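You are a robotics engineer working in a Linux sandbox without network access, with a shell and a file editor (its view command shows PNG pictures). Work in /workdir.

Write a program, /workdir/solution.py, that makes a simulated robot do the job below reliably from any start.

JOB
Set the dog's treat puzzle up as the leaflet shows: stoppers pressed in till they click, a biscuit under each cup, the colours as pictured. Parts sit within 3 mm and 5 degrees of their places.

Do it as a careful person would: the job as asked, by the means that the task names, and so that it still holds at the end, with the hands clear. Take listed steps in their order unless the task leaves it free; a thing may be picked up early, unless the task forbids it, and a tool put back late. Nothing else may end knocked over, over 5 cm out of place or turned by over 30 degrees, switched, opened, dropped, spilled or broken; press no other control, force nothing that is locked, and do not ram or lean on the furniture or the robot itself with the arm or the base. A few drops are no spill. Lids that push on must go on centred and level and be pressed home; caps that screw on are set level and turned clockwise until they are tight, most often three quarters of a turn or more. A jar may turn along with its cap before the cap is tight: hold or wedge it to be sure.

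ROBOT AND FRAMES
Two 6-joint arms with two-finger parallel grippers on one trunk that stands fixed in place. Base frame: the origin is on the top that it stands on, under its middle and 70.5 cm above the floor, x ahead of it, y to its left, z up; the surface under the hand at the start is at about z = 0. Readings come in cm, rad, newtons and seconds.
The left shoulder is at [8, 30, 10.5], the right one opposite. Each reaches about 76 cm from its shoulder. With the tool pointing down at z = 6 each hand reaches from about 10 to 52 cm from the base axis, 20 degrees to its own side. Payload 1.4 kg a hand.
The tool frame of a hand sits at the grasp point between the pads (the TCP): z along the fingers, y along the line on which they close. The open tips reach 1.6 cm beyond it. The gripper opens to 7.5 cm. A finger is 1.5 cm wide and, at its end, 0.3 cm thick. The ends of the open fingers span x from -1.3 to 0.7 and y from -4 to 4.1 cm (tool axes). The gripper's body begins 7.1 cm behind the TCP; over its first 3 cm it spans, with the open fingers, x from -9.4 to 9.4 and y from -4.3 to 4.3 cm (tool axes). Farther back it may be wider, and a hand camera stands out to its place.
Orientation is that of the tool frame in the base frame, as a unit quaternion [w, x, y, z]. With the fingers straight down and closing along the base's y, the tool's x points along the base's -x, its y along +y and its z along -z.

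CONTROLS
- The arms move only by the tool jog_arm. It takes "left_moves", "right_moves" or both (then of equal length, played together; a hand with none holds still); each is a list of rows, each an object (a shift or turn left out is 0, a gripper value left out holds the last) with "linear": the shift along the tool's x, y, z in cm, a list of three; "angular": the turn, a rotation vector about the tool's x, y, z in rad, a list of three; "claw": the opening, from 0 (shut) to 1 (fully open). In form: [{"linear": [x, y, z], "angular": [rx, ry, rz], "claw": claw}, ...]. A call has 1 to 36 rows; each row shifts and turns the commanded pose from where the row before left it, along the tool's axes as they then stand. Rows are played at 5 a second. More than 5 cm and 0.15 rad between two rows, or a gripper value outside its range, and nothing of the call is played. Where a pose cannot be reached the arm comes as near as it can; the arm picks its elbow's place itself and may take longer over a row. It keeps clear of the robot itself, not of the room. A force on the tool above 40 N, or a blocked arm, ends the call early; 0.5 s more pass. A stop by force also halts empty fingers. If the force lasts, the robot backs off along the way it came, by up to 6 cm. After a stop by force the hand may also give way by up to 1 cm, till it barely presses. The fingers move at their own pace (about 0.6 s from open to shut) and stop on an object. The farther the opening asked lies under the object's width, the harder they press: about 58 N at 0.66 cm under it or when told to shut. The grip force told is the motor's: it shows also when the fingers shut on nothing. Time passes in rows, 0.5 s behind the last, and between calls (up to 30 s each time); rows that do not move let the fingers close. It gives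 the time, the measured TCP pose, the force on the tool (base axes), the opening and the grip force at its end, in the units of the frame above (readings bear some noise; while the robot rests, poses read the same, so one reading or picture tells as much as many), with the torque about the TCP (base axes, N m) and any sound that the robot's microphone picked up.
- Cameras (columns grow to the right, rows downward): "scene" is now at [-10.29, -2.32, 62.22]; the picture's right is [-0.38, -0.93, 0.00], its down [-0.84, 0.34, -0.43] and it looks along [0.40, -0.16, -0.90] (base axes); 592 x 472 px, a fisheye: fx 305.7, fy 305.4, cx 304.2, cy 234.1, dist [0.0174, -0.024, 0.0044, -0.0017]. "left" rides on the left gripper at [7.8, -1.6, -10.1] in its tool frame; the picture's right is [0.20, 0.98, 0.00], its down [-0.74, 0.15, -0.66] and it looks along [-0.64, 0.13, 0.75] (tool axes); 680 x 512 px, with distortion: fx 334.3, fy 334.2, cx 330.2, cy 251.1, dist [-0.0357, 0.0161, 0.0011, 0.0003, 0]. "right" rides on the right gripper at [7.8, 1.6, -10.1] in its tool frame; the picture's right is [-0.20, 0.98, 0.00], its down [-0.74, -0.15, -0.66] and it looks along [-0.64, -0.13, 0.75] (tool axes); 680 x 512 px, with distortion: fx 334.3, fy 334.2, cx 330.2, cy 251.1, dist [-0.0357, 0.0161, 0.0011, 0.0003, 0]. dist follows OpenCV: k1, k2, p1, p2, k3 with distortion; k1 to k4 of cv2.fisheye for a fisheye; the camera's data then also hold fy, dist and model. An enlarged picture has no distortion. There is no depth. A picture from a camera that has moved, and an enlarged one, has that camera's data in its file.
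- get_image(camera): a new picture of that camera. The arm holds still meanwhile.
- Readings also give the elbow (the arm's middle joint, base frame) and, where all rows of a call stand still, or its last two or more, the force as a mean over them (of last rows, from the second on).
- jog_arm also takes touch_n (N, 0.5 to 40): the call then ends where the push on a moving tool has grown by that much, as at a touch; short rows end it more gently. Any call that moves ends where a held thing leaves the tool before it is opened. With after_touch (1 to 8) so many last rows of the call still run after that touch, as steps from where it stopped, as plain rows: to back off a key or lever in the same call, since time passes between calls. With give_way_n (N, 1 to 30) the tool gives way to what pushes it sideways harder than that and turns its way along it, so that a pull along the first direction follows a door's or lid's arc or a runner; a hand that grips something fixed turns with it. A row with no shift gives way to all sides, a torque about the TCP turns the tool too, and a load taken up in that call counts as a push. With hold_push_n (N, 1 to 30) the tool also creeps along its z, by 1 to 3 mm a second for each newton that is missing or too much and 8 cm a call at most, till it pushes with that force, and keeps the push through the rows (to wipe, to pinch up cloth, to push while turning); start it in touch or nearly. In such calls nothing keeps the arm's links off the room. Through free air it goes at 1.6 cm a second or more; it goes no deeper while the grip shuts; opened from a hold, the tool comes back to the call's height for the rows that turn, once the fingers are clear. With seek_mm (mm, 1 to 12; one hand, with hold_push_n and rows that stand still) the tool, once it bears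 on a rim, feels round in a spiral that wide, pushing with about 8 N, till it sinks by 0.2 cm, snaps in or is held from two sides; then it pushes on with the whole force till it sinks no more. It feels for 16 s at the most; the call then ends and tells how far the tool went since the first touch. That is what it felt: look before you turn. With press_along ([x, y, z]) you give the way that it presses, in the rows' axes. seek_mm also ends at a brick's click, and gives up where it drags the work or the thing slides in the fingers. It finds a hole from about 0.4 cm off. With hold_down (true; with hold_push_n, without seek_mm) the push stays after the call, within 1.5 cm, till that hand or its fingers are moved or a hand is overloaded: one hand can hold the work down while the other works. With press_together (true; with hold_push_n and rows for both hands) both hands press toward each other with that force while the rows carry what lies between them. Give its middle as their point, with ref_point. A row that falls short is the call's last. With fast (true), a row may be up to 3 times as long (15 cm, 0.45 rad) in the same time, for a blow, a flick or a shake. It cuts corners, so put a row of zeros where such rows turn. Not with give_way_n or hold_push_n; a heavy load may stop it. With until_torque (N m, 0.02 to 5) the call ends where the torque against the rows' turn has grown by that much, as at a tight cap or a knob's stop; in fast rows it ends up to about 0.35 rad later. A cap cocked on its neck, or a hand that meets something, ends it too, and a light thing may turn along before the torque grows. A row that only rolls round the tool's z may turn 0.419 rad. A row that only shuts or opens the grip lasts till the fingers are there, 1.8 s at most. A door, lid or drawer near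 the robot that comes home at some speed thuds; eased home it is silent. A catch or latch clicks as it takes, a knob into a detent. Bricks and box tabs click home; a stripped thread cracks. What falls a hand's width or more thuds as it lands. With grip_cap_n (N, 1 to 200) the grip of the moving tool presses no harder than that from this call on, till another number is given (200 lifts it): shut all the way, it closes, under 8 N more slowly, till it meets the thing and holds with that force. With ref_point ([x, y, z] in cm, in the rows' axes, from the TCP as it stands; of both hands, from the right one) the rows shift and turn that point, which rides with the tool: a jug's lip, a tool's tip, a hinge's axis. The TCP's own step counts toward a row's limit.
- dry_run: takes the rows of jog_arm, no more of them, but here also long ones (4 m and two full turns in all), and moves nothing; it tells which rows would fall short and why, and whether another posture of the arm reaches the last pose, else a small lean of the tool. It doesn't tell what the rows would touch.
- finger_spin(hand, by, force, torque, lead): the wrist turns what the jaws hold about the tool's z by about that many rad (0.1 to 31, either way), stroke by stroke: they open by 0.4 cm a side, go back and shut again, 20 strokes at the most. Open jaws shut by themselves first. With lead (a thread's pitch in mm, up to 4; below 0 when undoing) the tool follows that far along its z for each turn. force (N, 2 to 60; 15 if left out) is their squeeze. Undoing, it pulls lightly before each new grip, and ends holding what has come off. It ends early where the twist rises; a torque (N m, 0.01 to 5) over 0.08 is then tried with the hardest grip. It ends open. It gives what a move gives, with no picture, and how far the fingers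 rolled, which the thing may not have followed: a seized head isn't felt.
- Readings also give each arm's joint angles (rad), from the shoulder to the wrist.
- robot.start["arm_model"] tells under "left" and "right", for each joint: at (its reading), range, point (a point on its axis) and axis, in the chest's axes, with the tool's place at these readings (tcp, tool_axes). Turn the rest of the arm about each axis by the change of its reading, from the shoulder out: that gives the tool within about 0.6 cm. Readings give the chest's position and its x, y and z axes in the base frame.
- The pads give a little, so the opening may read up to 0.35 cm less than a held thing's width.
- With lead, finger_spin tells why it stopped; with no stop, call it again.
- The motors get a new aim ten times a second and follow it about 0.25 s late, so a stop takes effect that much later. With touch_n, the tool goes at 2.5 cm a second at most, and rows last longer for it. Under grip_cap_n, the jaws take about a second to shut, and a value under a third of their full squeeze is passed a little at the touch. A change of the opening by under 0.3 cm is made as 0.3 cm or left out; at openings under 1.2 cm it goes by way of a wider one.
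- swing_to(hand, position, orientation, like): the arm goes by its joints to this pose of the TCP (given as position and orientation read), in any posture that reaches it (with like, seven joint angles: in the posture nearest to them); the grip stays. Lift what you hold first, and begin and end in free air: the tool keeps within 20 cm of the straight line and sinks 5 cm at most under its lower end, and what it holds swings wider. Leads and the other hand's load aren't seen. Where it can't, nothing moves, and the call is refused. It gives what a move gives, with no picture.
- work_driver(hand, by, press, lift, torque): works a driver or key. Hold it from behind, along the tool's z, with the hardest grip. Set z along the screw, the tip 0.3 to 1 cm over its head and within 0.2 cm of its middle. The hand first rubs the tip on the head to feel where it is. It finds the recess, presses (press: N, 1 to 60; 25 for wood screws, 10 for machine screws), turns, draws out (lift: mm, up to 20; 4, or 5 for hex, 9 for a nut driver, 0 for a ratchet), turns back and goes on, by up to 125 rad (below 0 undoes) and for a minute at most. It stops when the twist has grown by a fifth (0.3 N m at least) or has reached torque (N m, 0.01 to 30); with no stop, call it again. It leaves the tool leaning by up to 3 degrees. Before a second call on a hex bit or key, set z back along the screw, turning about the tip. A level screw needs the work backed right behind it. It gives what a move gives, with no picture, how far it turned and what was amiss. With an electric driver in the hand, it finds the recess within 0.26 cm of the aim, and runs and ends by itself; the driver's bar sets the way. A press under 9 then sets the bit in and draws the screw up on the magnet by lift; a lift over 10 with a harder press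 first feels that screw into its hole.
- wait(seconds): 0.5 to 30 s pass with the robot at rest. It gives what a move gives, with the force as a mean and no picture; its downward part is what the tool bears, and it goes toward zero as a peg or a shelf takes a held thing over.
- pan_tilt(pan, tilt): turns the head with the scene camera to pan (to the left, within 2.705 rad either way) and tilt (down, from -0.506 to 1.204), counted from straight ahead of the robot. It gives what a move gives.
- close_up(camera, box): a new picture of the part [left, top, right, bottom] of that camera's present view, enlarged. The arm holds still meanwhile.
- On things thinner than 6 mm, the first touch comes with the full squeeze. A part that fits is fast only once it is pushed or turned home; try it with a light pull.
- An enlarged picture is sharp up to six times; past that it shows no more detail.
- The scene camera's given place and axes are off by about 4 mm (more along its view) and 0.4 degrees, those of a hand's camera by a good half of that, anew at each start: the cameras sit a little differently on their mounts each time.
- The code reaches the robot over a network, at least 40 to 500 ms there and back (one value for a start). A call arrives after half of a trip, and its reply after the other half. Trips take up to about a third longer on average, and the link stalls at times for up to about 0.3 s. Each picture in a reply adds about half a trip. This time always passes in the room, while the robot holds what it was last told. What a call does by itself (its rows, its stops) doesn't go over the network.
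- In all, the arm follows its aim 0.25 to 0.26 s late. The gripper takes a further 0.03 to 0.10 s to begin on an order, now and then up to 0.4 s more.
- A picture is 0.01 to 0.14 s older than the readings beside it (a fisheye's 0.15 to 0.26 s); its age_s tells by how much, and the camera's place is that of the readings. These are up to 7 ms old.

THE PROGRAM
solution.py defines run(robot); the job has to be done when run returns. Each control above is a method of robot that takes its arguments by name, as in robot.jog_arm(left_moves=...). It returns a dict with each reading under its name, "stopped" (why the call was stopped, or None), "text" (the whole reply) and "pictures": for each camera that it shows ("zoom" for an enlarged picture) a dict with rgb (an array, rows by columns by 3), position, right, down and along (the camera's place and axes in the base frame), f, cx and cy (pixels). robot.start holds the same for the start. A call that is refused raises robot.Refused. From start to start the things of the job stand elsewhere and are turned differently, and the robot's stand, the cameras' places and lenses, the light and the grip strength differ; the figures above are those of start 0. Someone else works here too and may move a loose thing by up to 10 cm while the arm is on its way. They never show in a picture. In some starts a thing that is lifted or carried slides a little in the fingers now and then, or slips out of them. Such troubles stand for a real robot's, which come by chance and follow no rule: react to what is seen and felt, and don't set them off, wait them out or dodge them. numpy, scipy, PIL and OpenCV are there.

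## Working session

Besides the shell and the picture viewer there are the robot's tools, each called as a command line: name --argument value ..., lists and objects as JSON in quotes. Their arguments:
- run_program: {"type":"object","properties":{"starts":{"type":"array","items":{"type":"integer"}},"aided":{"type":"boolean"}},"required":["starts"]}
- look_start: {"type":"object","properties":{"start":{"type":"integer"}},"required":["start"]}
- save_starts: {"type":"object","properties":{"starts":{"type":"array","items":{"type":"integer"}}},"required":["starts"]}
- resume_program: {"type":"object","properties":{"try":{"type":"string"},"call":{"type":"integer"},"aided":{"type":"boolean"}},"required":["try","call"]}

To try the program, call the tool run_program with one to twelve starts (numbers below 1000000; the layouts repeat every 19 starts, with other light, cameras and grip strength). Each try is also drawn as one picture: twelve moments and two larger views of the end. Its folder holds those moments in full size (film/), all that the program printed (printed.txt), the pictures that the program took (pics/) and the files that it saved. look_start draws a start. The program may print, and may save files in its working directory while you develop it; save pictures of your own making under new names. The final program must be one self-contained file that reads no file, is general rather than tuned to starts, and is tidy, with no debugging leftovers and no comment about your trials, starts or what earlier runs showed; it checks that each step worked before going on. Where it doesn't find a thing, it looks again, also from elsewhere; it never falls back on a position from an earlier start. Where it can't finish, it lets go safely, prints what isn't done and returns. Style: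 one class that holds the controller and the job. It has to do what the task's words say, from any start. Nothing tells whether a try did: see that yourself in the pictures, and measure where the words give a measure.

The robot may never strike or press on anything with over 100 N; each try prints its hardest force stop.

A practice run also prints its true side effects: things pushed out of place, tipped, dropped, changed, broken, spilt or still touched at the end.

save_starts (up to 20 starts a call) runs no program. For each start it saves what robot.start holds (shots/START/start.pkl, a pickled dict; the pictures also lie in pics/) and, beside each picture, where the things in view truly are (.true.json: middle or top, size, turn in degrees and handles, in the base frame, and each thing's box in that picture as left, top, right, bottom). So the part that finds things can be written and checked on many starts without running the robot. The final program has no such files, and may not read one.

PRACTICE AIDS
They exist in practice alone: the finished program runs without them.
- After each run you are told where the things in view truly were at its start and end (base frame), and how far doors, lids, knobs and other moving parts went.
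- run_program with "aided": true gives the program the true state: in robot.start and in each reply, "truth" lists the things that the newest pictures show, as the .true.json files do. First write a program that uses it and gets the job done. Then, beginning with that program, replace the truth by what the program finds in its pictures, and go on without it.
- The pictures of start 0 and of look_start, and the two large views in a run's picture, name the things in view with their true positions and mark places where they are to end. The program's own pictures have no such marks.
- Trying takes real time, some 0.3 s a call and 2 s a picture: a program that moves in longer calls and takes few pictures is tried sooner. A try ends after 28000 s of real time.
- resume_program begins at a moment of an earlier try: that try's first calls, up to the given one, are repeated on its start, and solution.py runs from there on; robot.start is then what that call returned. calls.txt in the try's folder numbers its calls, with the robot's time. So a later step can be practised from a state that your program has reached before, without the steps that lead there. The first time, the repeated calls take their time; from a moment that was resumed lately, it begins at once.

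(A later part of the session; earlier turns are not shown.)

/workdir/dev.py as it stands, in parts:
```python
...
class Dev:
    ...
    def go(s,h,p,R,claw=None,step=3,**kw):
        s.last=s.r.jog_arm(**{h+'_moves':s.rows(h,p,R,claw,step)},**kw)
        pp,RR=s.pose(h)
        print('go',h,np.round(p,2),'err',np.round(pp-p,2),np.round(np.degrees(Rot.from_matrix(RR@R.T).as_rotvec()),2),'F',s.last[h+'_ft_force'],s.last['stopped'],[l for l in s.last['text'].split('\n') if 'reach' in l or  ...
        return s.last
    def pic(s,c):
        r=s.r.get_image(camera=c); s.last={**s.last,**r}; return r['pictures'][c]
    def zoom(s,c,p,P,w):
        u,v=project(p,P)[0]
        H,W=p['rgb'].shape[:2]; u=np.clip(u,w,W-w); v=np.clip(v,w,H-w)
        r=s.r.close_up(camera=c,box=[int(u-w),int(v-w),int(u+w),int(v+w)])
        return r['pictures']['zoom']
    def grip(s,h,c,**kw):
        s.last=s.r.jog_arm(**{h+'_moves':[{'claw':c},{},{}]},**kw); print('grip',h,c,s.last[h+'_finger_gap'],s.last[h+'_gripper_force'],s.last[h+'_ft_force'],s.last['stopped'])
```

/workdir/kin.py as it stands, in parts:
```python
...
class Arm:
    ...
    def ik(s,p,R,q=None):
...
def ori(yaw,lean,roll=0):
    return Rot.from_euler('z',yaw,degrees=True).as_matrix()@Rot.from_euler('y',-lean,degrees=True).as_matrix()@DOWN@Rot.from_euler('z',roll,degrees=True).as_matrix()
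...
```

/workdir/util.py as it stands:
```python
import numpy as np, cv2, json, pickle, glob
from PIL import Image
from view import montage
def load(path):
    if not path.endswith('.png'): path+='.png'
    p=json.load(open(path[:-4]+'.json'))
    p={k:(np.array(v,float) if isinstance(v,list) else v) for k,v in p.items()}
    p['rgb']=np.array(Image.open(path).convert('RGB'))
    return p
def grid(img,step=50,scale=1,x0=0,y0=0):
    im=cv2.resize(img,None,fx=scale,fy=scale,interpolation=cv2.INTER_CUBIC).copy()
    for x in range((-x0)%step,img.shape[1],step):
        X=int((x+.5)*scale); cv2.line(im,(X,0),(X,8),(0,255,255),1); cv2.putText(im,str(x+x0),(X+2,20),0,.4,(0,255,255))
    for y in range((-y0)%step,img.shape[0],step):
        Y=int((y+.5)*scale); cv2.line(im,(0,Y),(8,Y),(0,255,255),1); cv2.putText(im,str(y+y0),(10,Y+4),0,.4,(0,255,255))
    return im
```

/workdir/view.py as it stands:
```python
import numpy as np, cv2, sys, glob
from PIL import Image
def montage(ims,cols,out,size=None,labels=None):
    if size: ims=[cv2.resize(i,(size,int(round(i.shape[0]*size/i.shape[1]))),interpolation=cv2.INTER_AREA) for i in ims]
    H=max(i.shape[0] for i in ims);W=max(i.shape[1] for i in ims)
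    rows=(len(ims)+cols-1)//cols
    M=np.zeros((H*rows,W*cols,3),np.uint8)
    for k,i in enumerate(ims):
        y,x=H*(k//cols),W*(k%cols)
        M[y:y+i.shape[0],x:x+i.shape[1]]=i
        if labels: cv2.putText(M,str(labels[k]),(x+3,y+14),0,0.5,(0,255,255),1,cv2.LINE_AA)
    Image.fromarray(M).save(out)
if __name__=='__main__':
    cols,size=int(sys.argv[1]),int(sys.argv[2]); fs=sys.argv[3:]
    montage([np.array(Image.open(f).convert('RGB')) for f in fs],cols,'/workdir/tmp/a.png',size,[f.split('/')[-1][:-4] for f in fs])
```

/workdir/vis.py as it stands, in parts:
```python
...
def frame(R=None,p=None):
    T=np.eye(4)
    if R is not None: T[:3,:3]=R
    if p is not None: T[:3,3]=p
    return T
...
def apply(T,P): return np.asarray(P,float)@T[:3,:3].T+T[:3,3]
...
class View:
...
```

View /workdir/tmp/a.png

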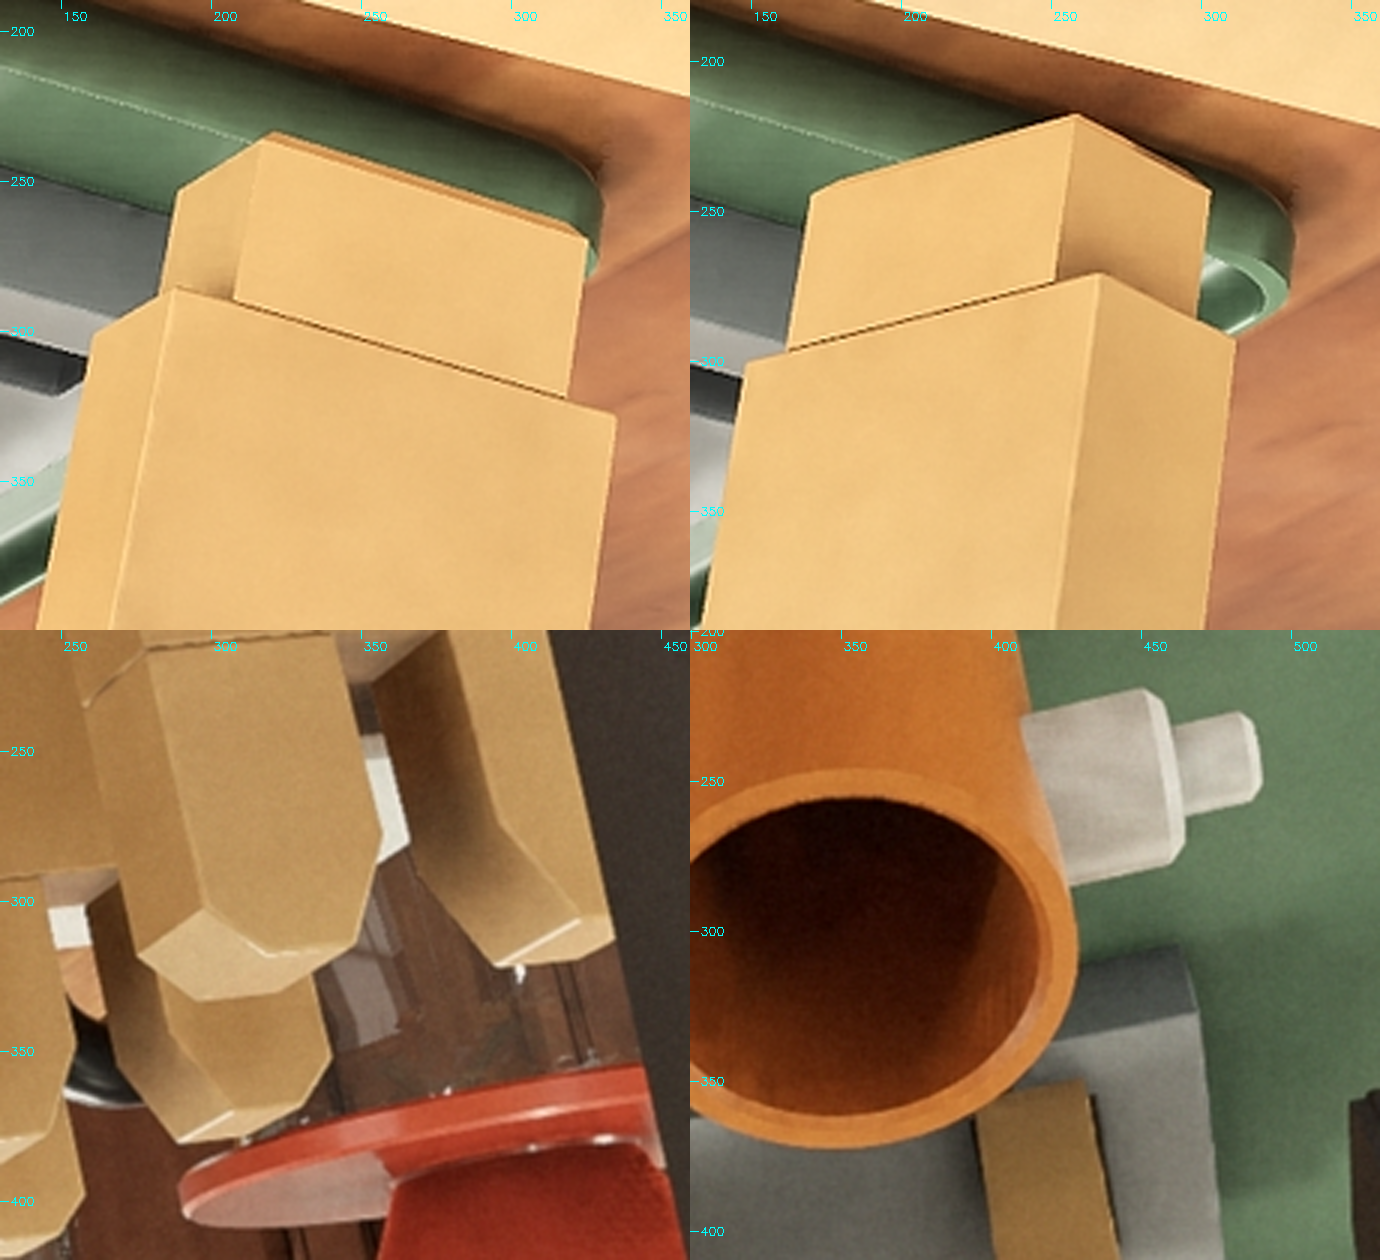

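```bash
cd /workdir; python3 - <<'EOF'
from kin import *
d=pickle.load(open('shots/0/start.pkl','rb'))
np.set_printoptions(precision=2,suppress=True,linewidth=200)
a=Arm(d,'right')
for roll in (0,-55,35,55,-35,90):
  for p in ([30,0,22],[30,-4,22],[26,4,22]):
    print(roll,p,a.ik(np.array(p,float),ori(70,85,roll)))
a=Arm(d,'left')
print('stopper place')
for p in ([35,-5,16.5],[35,-13,16.5],[33.3,-18.6,16.5],[36.5,-15,16.5]):
  for yaw in (-45,-70,-90):
    print(p,yaw,[(l,round(float(a.ik(np.array(p)+[0,0,3],ori(yaw,l))[2].min()),2) if a.ik(np.array(p)+[0,0,3],ori(yaw,l))[1]<.05 else None) for l in (20,25,30,35,40,45,50)])
print('well place')
for p in ([25,-17,3.5],[23.3,-22.7,3.5],[23.3,-22.7,11]):
  for yaw in (-45,-70,-90):
    print(p,yaw,[(l,round(float(a.ik(np.array(p),ori(yaw,l))[2].min()),2) if a.ik(np.array(p),ori(yaw,l))[1]<.05 else None) for l in (10,15,20,25,30,35,40,45)])
a=Arm(d,'right')
print('bottle place')
for p in ([35,-1,16],[35,-13,16],[36.5,-6,16]):
  for yaw in (0,45,70,90):
    print(p,yaw,[(l,round(float(a.ik(np.array(p)+[0,0,3],ori(yaw,l))[2].min()),2) if a.ik(np.array(p)+[0,0,3],ori(yaw,l))[1]<.05 else None) for l in (10,15,20,25,30,35,40,45)])
print('stopper pick right')
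for p in ([30.2,17.9,3],[23.2,20.8,3],[31,13,3],[23,21,10]):
  for yaw in (65,90):
    print(p,yaw,[(l,round(float(a.ik(np.array(p),ori(yaw,l))[2].min()),2) if a.ik(np.array(p),ori(yaw,l))[1]<.05 else None) for l in (10,15,20,25,30,35,40,45)])
EOF
```

```text
0 [30, 0, 22] (array([ 0.68, -0.39,  2.46, -0.39,  1.03, -0.05]), np.float64(0.000232365363179942), array([2.34, 1.14, 0.6 , 1.15, 0.99, 2.01]))
0 [30, -4, 22] (array([ 0.53, -0.5 ,  2.51, -0.33,  0.88, -0.07]), np.float64(5.180170754102285e-05), array([2.49, 1.04, 0.54, 1.21, 0.85, 1.99]))
0 [26, 4, 22] (array([ 0.91, -0.39,  2.46, -0.41,  1.26, -0.03]), np.float64(0.0009589271823837553), array([2.1 , 1.15, 0.6 , 1.13, 1.23, 2.03]))
-55 [30, 0, 22] (array([ 0.81, -0.45,  2.57, -0.45,  1.16, -1.  ]), np.float64(1.2715062644700951e-05), array([2.21, 1.08, 0.49, 1.09, 1.13, 1.06]))
-55 [30, -4, 22] (array([ 0.67, -0.59,  2.63, -0.36,  1.02, -1.01]), np.float64(0.0005495553857849519), array([2.35, 0.94, 0.42, 1.17, 0.99, 1.05]))
-55 [26, 4, 22] (array([ 1.06, -0.41,  2.55, -0.48,  1.41, -0.97]), np.float64(2.8467493518718358e-05), array([1.96, 1.13, 0.51, 1.06, 1.38, 1.09]))
35 [30, 0, 22] (array([ 0.59, -0.32,  2.44, -0.44,  0.94,  0.55]), np.float64(0.0009825200031856477), array([2.43, 1.21, 0.61, 1.09, 0.9 , 1.51]))
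35 [30, -4, 22] (array([ 0.44, -0.41,  2.49, -0.39,  0.8 ,  0.53]), np.float64(0.0005510439162191246), array([2.58, 1.12, 0.56, 1.15, 0.76, 1.53]))
35 [26, 4, 22] (array([ 0.82, -0.34,  2.46, -0.45,  1.17,  0.57]), np.float64(1.5715589417225088e-05), array([2.2 , 1.19, 0.59, 1.08, 1.13, 1.49]))
55 [30, 0, 22] (array([ 0.55, -0.28,  2.46, -0.5 ,  0.9 ,  0.89]), np.float64(5.163461312363203e-05), array([2.47, 1.26, 0.6 , 1.04, 0.87, 1.17]))
55 [30, -4, 22] (array([ 0.41, -0.36,  2.51, -0.45,  0.76,  0.87]), np.float64(1.540968036564881e-05), array([2.61, 1.17, 0.55, 1.09, 0.73, 1.19]))
55 [26, 4, 22] (array([ 0.77, -0.31,  2.48, -0.51,  1.13,  0.92]), np.float64(3.682506532634458e-05), array([2.25, 1.23, 0.57, 1.03, 1.09, 1.14]))
-35 [30, 0, 22] (array([ 0.77, -0.44,  2.52, -0.41,  1.12, -0.65]), np.float64(0.0004811589260216952), array([2.25, 1.09, 0.54, 1.13, 1.09, 1.41]))
-35 [30, -4, 22] (array([ 0.62, -0.57,  2.58, -0.33,  0.98, -0.67]), np.float64(0.00010962847350775819), array([2.39, 0.96, 0.48, 1.21, 0.94, 1.39]))
-35 [26, 4, 22] (array([ 1.02, -0.41,  2.5 , -0.43,  1.37, -0.63]), np.float64(1.0681353742059348e-05), array([2.  , 1.12, 0.55, 1.1 , 1.33, 1.43]))
90 [30, 0, 22] (array([ 0.52, -0.21,  2.52, -0.62,  0.87,  1.5 ]), np.float64(0.00023135467112221297), array([2.5 , 1.32, 0.53, 0.91, 0.84, 0.56]))
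90 [30, -4, 22] (array([ 0.38, -0.29,  2.57, -0.58,  0.73,  1.47]), np.float64(0.0003338327976131788), array([2.64, 1.24, 0.48, 0.96, 0.7 , 0.59]))
90 [26, 4, 22] (array([ 0.74, -0.25,  2.55, -0.63,  1.09,  1.53]), np.float64(0.00013284224611169432), array([2.28, 1.29, 0.5 , 0.9 , 1.06, 0.53]))
stopper place
[35, -5, 16.5] -45 [(20, -0.06), (25, 0.21), (30, 0.39), (35, 0.56), (40, 0.71), (45, 0.86), (50, 1.01)]
[35, -5, 16.5] -70 [(20, -0.16), (25, 0.17), (30, 0.35), (35, 0.51), (40, 0.66), (45, 0.81), (50, 0.95)]
[35, -5, 16.5] -90 [(20, None), (25, 0.01), (30, 0.19), (35, 0.33), (40, 0.47), (45, 0.6), (50, 0.73)]
[35, -13, 16.5] -45 [(20, None), (25, None), (30, None), (35, 0.34), (40, 0.57), (45, 0.76), (50, 0.93)]
[35, -13, 16.5] -70 [(20, None), (25, None), (30, None), (35, 0.32), (40, 0.55), (45, 0.74), (50, 0.92)]
[35, -13, 16.5] -90 [(20, None), (25, None), (30, None), (35, None), (40, 0.35), (45, 0.55), (50, 0.73)]
[33.3, -18.6, 16.5] -45 [(20, None), (25, None), (30, None), (35, None), (40, None), (45, 0.61), (50, 0.82)]
[33.3, -18.6, 16.5] -70 [(20, None), (25, None), (30, None), (35, None), (40, 0.21), (45, 0.64), (50, 0.86)]
[33.3, -18.6, 16.5] -90 [(20, None), (25, None), (30, None), (35, None), (40, None), (45, 0.42), (50, 0.68)]
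[36.5, -15, 16.5] -45 [(20, None), (25, None), (30, None), (35, None), (40, 0.45), (45, 0.69), (50, 0.88)]
[36.5, -15, 16.5] -70 [(20, None), (25, None), (30, None), (35, None), (40, 0.43), (45, 0.67), (50, 0.87)]
[36.5, -15, 16.5] -90 [(20, None), (25, None), (30, None), (35, None), (40, None), (45, 0.43), (50, 0.65)]
well place
[25, -17, 3.5] -45 [(10, None), (15, 0.35), (20, 0.54), (25, 0.71), (30, 0.87), (35, 1.02), (40, 1.17), (45, 1.2)]
[25, -17, 3.5] -70 [(10, None), (15, 0.38), (20, 0.59), (25, 0.77), (30, 0.93), (35, 1.1), (40, 1.26), (45, 1.28)]
[25, -17, 3.5] -90 [(10, None), (15, 0.35), (20, 0.55), (25, 0.72), (30, 0.87), (35, 1.03), (40, 1.18), (45, 1.22)]
[23.3, -22.7, 3.5] -45 [(10, None), (15, None), (20, None), (25, 0.44), (30, 0.67), (35, 0.85), (40, 1.02), (45, 1.16)]
[23.3, -22.7, 3.5] -70 [(10, None), (15, None), (20, None), (25, 0.55), (30, 0.77), (35, 0.97), (40, 1.14), (45, 1.32)]
[23.3, -22.7, 3.5] -90 [(10, None), (15, None), (20, None), (25, 0.5), (30, 0.73), (35, 0.91), (40, 1.09), (45, 1.26)]
[23.3, -22.7, 11] -45 [(10, None), (15, None), (20, None), (25, None), (30, None), (35, 0.53), (40, 0.74), (45, 0.91)]
[23.3, -22.7, 11] -70 [(10, None), (15, None), (20, None), (25, None), (30, 0.41), (35, 0.67), (40, 0.87), (45, 1.05)]
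[23.3, -22.7, 11] -90 [(10, None), (15, None), (20, None), (25, None), (30, 0.32), (35, 0.61), (40, 0.81), (45, 0.99)]
bottle place
[35, -1, 16] 0 [(10, -0.23), (15, -0.07), (20, 0.05), (25, 0.16), (30, 0.27), (35, 0.37), (40, 0.47), (45, 0.57)]
[35, -1, 16] 45 [(10, -0.19), (15, 0.03), (20, 0.2), (25, 0.35), (30, 0.49), (35, 0.63), (40, 0.77), (45, 0.9)]
[35, -1, 16] 70 [(10, -0.2), (15, 0.0), (20, 0.15), (25, 0.29), (30, 0.42), (35, 0.55), (40, 0.68), (45, 0.81)]
[35, -1, 16] 90 [(10, -0.23), (15, -0.07), (20, 0.05), (25, 0.16), (30, 0.27), (35, 0.37), (40, 0.47), (45, 0.57)]
[35, -13, 16] 0 [(10, 0.05), (15, 0.14), (20, 0.24), (25, 0.34), (30, 0.43), (35, 0.53), (40, 0.63), (45, 0.73)]
[35, -13, 16] 45 [(10, 0.06), (15, 0.18), (20, 0.29), (25, 0.39), (30, 0.5), (35, 0.61), (40, 0.72), (45, 0.83)]
[35, -13, 16] 70 [(10, 0.03), (15, 0.12), (20, 0.2), (25, 0.29), (30, 0.37), (35, 0.45), (40, 0.54), (45, 0.63)]
[35, -13, 16] 90 [(10, -0.01), (15, 0.04), (20, 0.09), (25, 0.14), (30, 0.18), (35, 0.23), (40, 0.27), (45, 0.31)]
[36.5, -6, 16] 0 [(10, -0.09), (15, 0.03), (20, 0.15), (25, 0.25), (30, 0.36), (35, 0.46), (40, 0.57), (45, 0.67)]
[36.5, -6, 16] 45 [(10, -0.06), (15, 0.1), (20, 0.24), (25, 0.38), (30, 0.51), (35, 0.64), (40, 0.76), (45, 0.89)]
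[36.5, -6, 16] 70 [(10, -0.08), (15, 0.05), (20, 0.18), (25, 0.29), (30, 0.4), (35, 0.52), (40, 0.63), (45, 0.75)]
[36.5, -6, 16] 90 [(10, -0.12), (15, -0.02), (20, 0.06), (25, 0.15), (30, 0.23), (35, 0.31), (40, 0.39), (45, 0.47)]
stopper pick right
[30.2, 17.9, 3] 65 [(10, None), (15, None), (20, 0.44), (25, 0.67), (30, 0.86), (35, 1.04), (40, 1.21), (45, 1.38)]
[30.2, 17.9, 3] 90 [(10, None), (15, None), (20, 0.36), (25, 0.59), (30, 0.77), (35, 0.93), (40, 1.09), (45, 1.16)]
[23.2, 20.8, 3] 65 [(10, None), (15, None), (20, 0.44), (25, 0.67), (30, 0.86), (35, 1.03), (40, 1.2), (45, 1.37)]
[23.2, 20.8, 3] 90 [(10, None), (15, None), (20, 0.41), (25, 0.63), (30, 0.82), (35, 0.99), (40, 1.15), (45, 1.27)]
[31, 13, 3] 65 [(10, 0.22), (15, 0.45), (20, 0.64), (25, 0.81), (30, 0.97), (35, 1.13), (40, 1.29), (45, 1.23)]
[31, 13, 3] 90 [(10, 0.2), (15, 0.41), (20, 0.57), (25, 0.72), (30, 0.86), (35, 1.01), (40, 1.15), (45, 1.11)]
[23, 21, 10] 65 [(10, None), (15, None), (20, None), (25, 0.3), (30, 0.57), (35, 0.77), (40, 0.95), (45, 1.12)]
[23, 21, 10] 90 [(10, None), (15, None), (20, None), (25, 0.23), (30, 0.52), (35, 0.72), (40, 0.9), (45, 1.07)]
```

```bash
cd /workdir; cat dev.py > solution.py; cat >> solution.py <<'EOF'
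LOG=[]
def run(robot):
    d=Dev(robot)
    def shot(h,tag,zs=()):
        p=d.pic(h)
        LOG.append((tag,h,{k:v for k,v in d.last.items()}))
        for P,w in zs:
            z=d.zoom(h,p,P,w); LOG.append((tag,'zoom',{**d.last,'pictures':{'zoom':z}}))
    fix=Rot.from_euler('z',2.4,degrees=True).as_matrix()
    robot.pan_tilt(pan=-0.1,tilt=0.8)
    d.go('right',[39.7,-29.7,22],ori(0,20))
    d.go('left',[34,29.7,22],ori(0,20))
    d.go('left',[22,48,20],ori(45,20))
    d.go('right',[28,-12,22],ori(40,40))
    for roll in (-45,45):
        d.go('right',[30,0,22],ori(88,88,roll)); shot('scene','g',[([30,-8,22],80)])
    d.grip('right',0.3); shot('scene','g',[([30,-8,22],80)])
    d.go('right',[30,0,22],ori(88,88,-45)); shot('scene','g',[([30,-8,22],80)])
    d.go('right',[23.5,14.9,12],fix@ori(70,28),claw=0.85); shot('right','s',[([23.5,14.9,1.4],60)])
    d.go('right',[23.5,14.9,6],fix@ori(70,28)); shot('right','s',[([23.5,14.9,1.4],60)])
    d.go('right',[23.5,14.4,3.0],fix@ori(70,28),step=1); shot('right','s')
    d.grip('right',0,grip_cap_n=25); shot('right','s',[([23.5,14.9,1.4],70)])
    d.go('right',[23.5,14.4,15],fix@ori(70,28))
    d.go('right',[30,0,22],ori(88,88,-45)); shot('scene','g',[([30,0,22],49)]); shot('right','s')
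    d.go('right',[30,0,22],ori(88,88,45)); shot('scene','g',[([30,0,22],49)])
    pickle.dump((robot.start,LOG),open('log.pkl','wb'))
EOF
```

```text
(no output)
```

run_program --starts '[0]' --aided true

```text
start 0: the program ran to its end; ended at 42 s after 36 calls; force stops 0; side effects: tp lid0 is still touched; picture: runs/010_start0/film.png
truly, at the start (base frame, cm): puzzle board middle [29.7, -8.5, 1.2], turned -82.0 degrees; puzzle upright middle [36.0, -34.5, 7.6], turned -91.0 degrees; puzzle upright middle [35.9, -42.0, 7.6], turned -91.0 degrees; puzzle upright middle [35.8, -49.5, 7.6], turned -91.0 degrees; treat bottle middle [26.0, -35.7, 4.7], turned -91.0 degrees; treat bottle middle [25.9, -48.1, 4.7], turned -91.0 degrees; dog biscuit middle [23.2, 35.0, 1.3], turned -84.0 degrees; hiding cup middle [35.5, 27.2, 3.3], turned -84.0 degrees; dog biscuit middle [23.8, 28.8, 1.3], turned -84.0 degrees; hiding cup middle [36.3, 18.9, 3.3], turned -84.0 degrees; dog biscuit middle [24.4, 22.7, 1.3], turned -84.0 degrees; hiding cup middle [34.7, 35.5, 3.3], turned -84.0 degrees; bottle stopper middle [23.5, 14.9, 1.4], turned -84.0 degrees; bottle stopper middle [30.9, 13.2, 1.4], turned -84.0 degrees; treat tray middle [29.8, 24.1, 0.6], turned -84.0 degrees; treat puzzle leaflet middle [53.7, 18.8, 13.3], turned -90.0 degrees
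truly, at the end (base frame, cm): puzzle board middle [29.7, -8.5, 1.2], turned -82.0 degrees; puzzle upright middle [36.0, -34.5, 7.6], turned -91.0 degrees; puzzle upright middle [35.9, -42.0, 7.6], turned -91.0 degrees; treat bottle middle [26.0, -35.7, 4.7], turned -91.0 degrees; treat bottle middle [25.9, -48.1, 4.7], turned -91.0 degrees; dog biscuit middle [23.2, 35.0, 1.3], turned -84.0 degrees; hiding cup middle [35.5, 27.2, 3.3], turned -84.0 degrees; dog biscuit middle [23.8, 28.8, 1.3], turned -84.0 degrees; hiding cup middle [36.3, 18.9, 3.3], turned -84.0 degrees; dog biscuit middle [24.4, 22.7, 1.3], turned -84.0 degrees; hiding cup middle [34.7, 35.5, 3.3], turned -84.0 degrees; bottle stopper middle [29.5, 1.8, 21.9], turned -124.0 degrees; bottle stopper middle [30.9, 13.2, 1.4], turned -84.0 degrees; treat tray middle [29.8, 24.1, 0.6], turned -84.0 degrees; treat puzzle leaflet middle [53.7, 18.8, 13.3], turned -90.0 degrees
go right [ 39.7 -29.7  22. ] err [ 0.17  0.04 -0.08] [ 0.02  0.55 -0.11] F [-0.5, -0.4, -1.8] None []
go left [34.  29.7 22. ] err [ 0.13 -0.03  0.06] [-0.23  0.3  -0.04] F [0.2, -0.3, -1.1] None []
go left [22 48 20] err [0.1  0.   0.22] [ 0.2   0.02 -0.07] F [-0.4, -1.0, -0.4] None []
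go right [ 28 -12  22] err [-0.05  0.12 -0.17] [-0.68  0.22 -0.15] F [0.5, 1.2, 2.0] None []
go right [30  0 22] err [ 0.07 -0.12  0.12] [-0.16  0.25 -0.27] F [-0.6, 0.4, 0.7] None []
go right [30  0 22] err [-0.03 -0.   -0.11] [-0.25  0.07  0.02] F [-0.4, -0.4, 0.0] None []
grip right 0.3 2.3 0.0 [-0.9, -0.2, 0.1] None
go right [30  0 22] err [0.15 0.07 0.01] [-0.27  0.69 -0.14] F [0.6, 0.1, -0.2] None []
go right [23.5 14.9 12. ] err [ 0.43 -0.21  0.08] [ 0.19 -0.42 -0.02] F [-0.5, 0.0, -0.4] None []
go right [23.5 14.9  6. ] err [0.28 0.08 0.3 ] [ 0.28 -0.35  0.  ] F [1.0, 2.3, 0.3] None []
go right [23.5 14.4  3. ] err [0.02 0.   0.15] [ 0.19 -0.28  0.11] F [1.4, -0.2, 0.2] None []
grip right 0 4.19 22.6 [0.0, -0.1, -0.2] None
go right [23.5 14.4 15. ] err [ 0.11  0.01 -0.03] [ 0.31 -0.16 -0.12] F [-2.9, -2.9, -1.3] None []
go right [30  0 22] err [0.01 0.12 0.07] [-0.22  0.33  0.02] F [-0.4, 0.6, 1.3] None []
go right [30  0 22] err [-0.1   0.06 -0.12] [-0.15 -0.4  -0.02] F [-1.6, -0.3, -0.3] None []
```

```bash
cd /workdir; R=$(ls -d runs/* | tail -1); python3 view.py 5 340 $(ls $R/pics/*.png | sed -n '4,40p' | grep -v scene)
```

```text
(no output)
```

View /workdir/tmp/a.png

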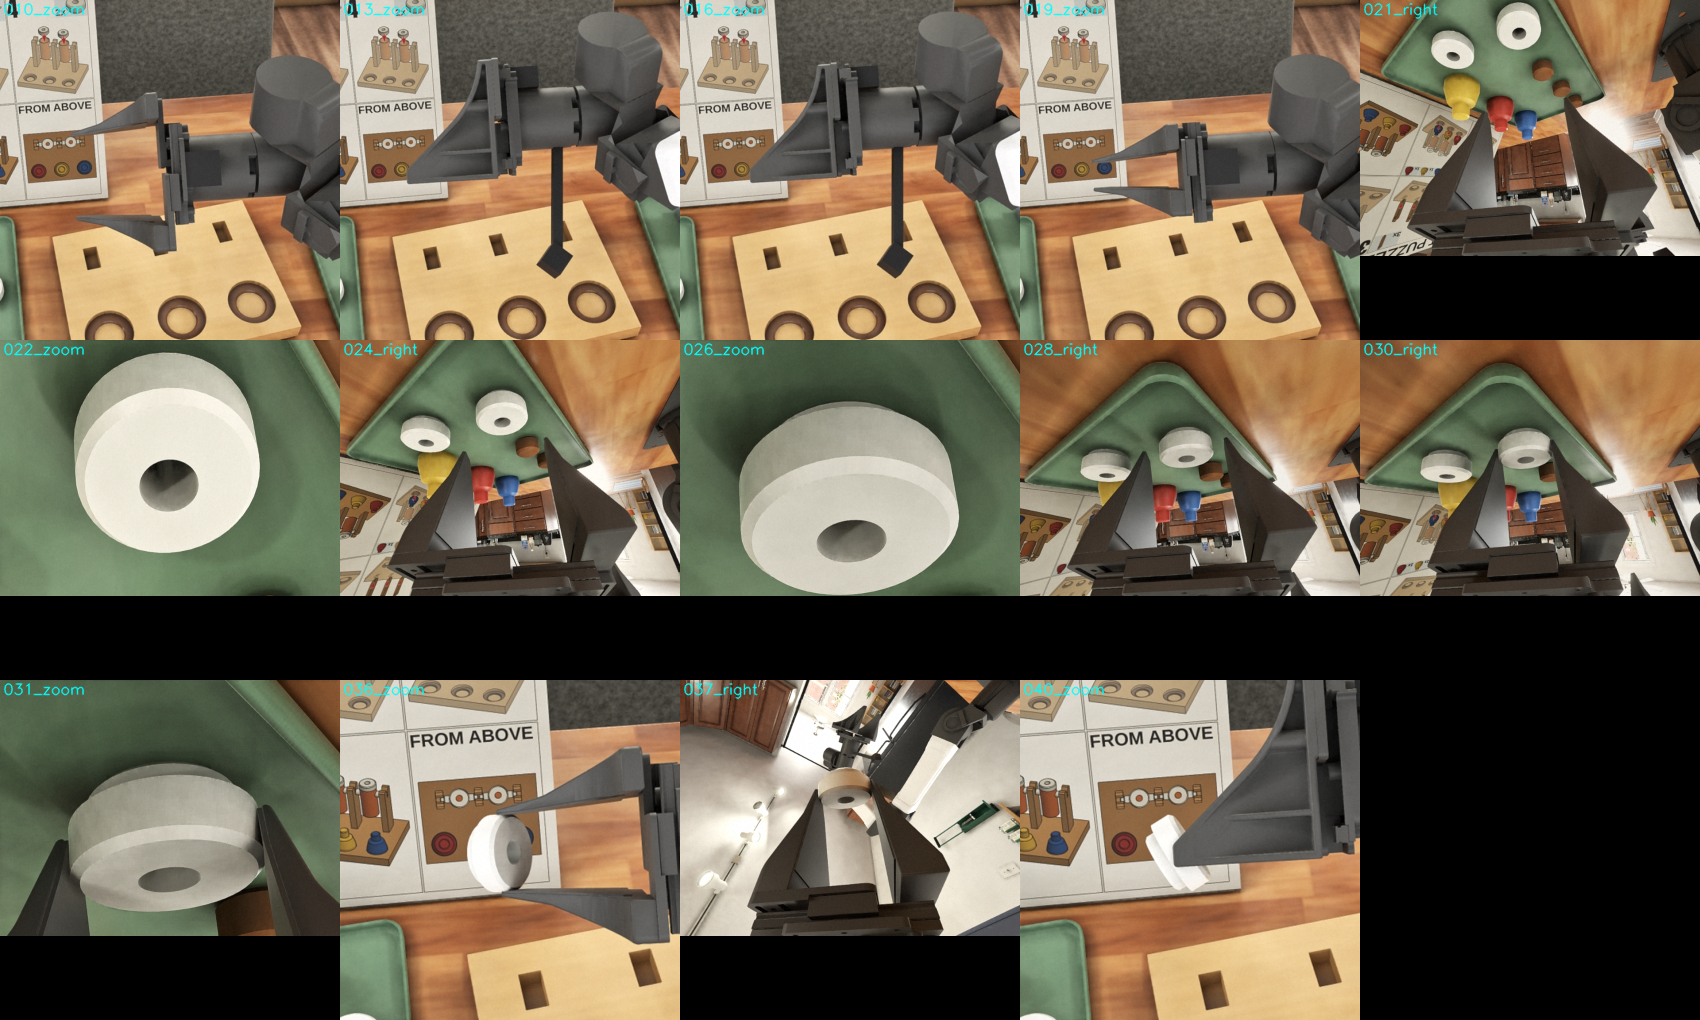

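```bash
cd /workdir; python3 - <<'EOF'
from util import *; from vis import *
start,LOG=pickle.load(open('runs/010_start0/log.pkl','rb'))
Z=[r for t,h,r in LOG if t=='g' and h=='zoom']
def rect_(r,plane,off,S=36):
    v=View(r['pictures']['zoom'])
    B=frame(rz(7.9),[29.7,-8.5,0])
    tool=frame(Rot.from_quat(np.roll(r['right_orientation'],-1)).as_matrix(),r['right_position'])
    tool=tool@frame(rz(2.4),[0,0,0])
    tool[:3,3]+=[0.2,-0.7,-0.8]
    zz,aa=np.meshgrid(np.arange(3,-21,-1/S),np.arange(-11,11,1/S))
    P=np.stack([aa,off+0*aa,zz],-1) if plane=='x' else np.stack([off+0*aa,aa,zz],-1)
    uv=v.px(apply(tool,P.reshape(-1,3))).reshape(*aa.shape,2).astype(np.float32)
    im=cv2.remap(v.rgb,uv[...,0],uv[...,1],cv2.INTER_CUBIC)
    im=np.clip(255*(im/255.)**0.7,0,255).astype(np.uint8)
    for z in range(2,-21,-2):
        X=int((3-z)*S); im[:,X]=im[:,X]//2+np.array([0,127,127],np.uint8); cv2.putText(im,str(z),(X+2,12),0,.45,(255,0,0))
    for a in range(-10,11,2):
        Y=int((a+11)*S); im[Y]=im[Y]//2+np.array([0,127,127],np.uint8); cv2.putText(im,str(a),(2,Y-2),0,.45,(255,0,0))
    print(np.round(inv(tool)@np.r_[v.T[:3,3],1],1))
    return im
montage([rect_(Z[2],'x',1.0),rect_(Z[0],'y',-3)],2,'tmp/a.png')
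EOF
```

```text
[-1.6 57.7 -3.1  1. ]
[-57.6  -0.9  -3.1   1. ]
```

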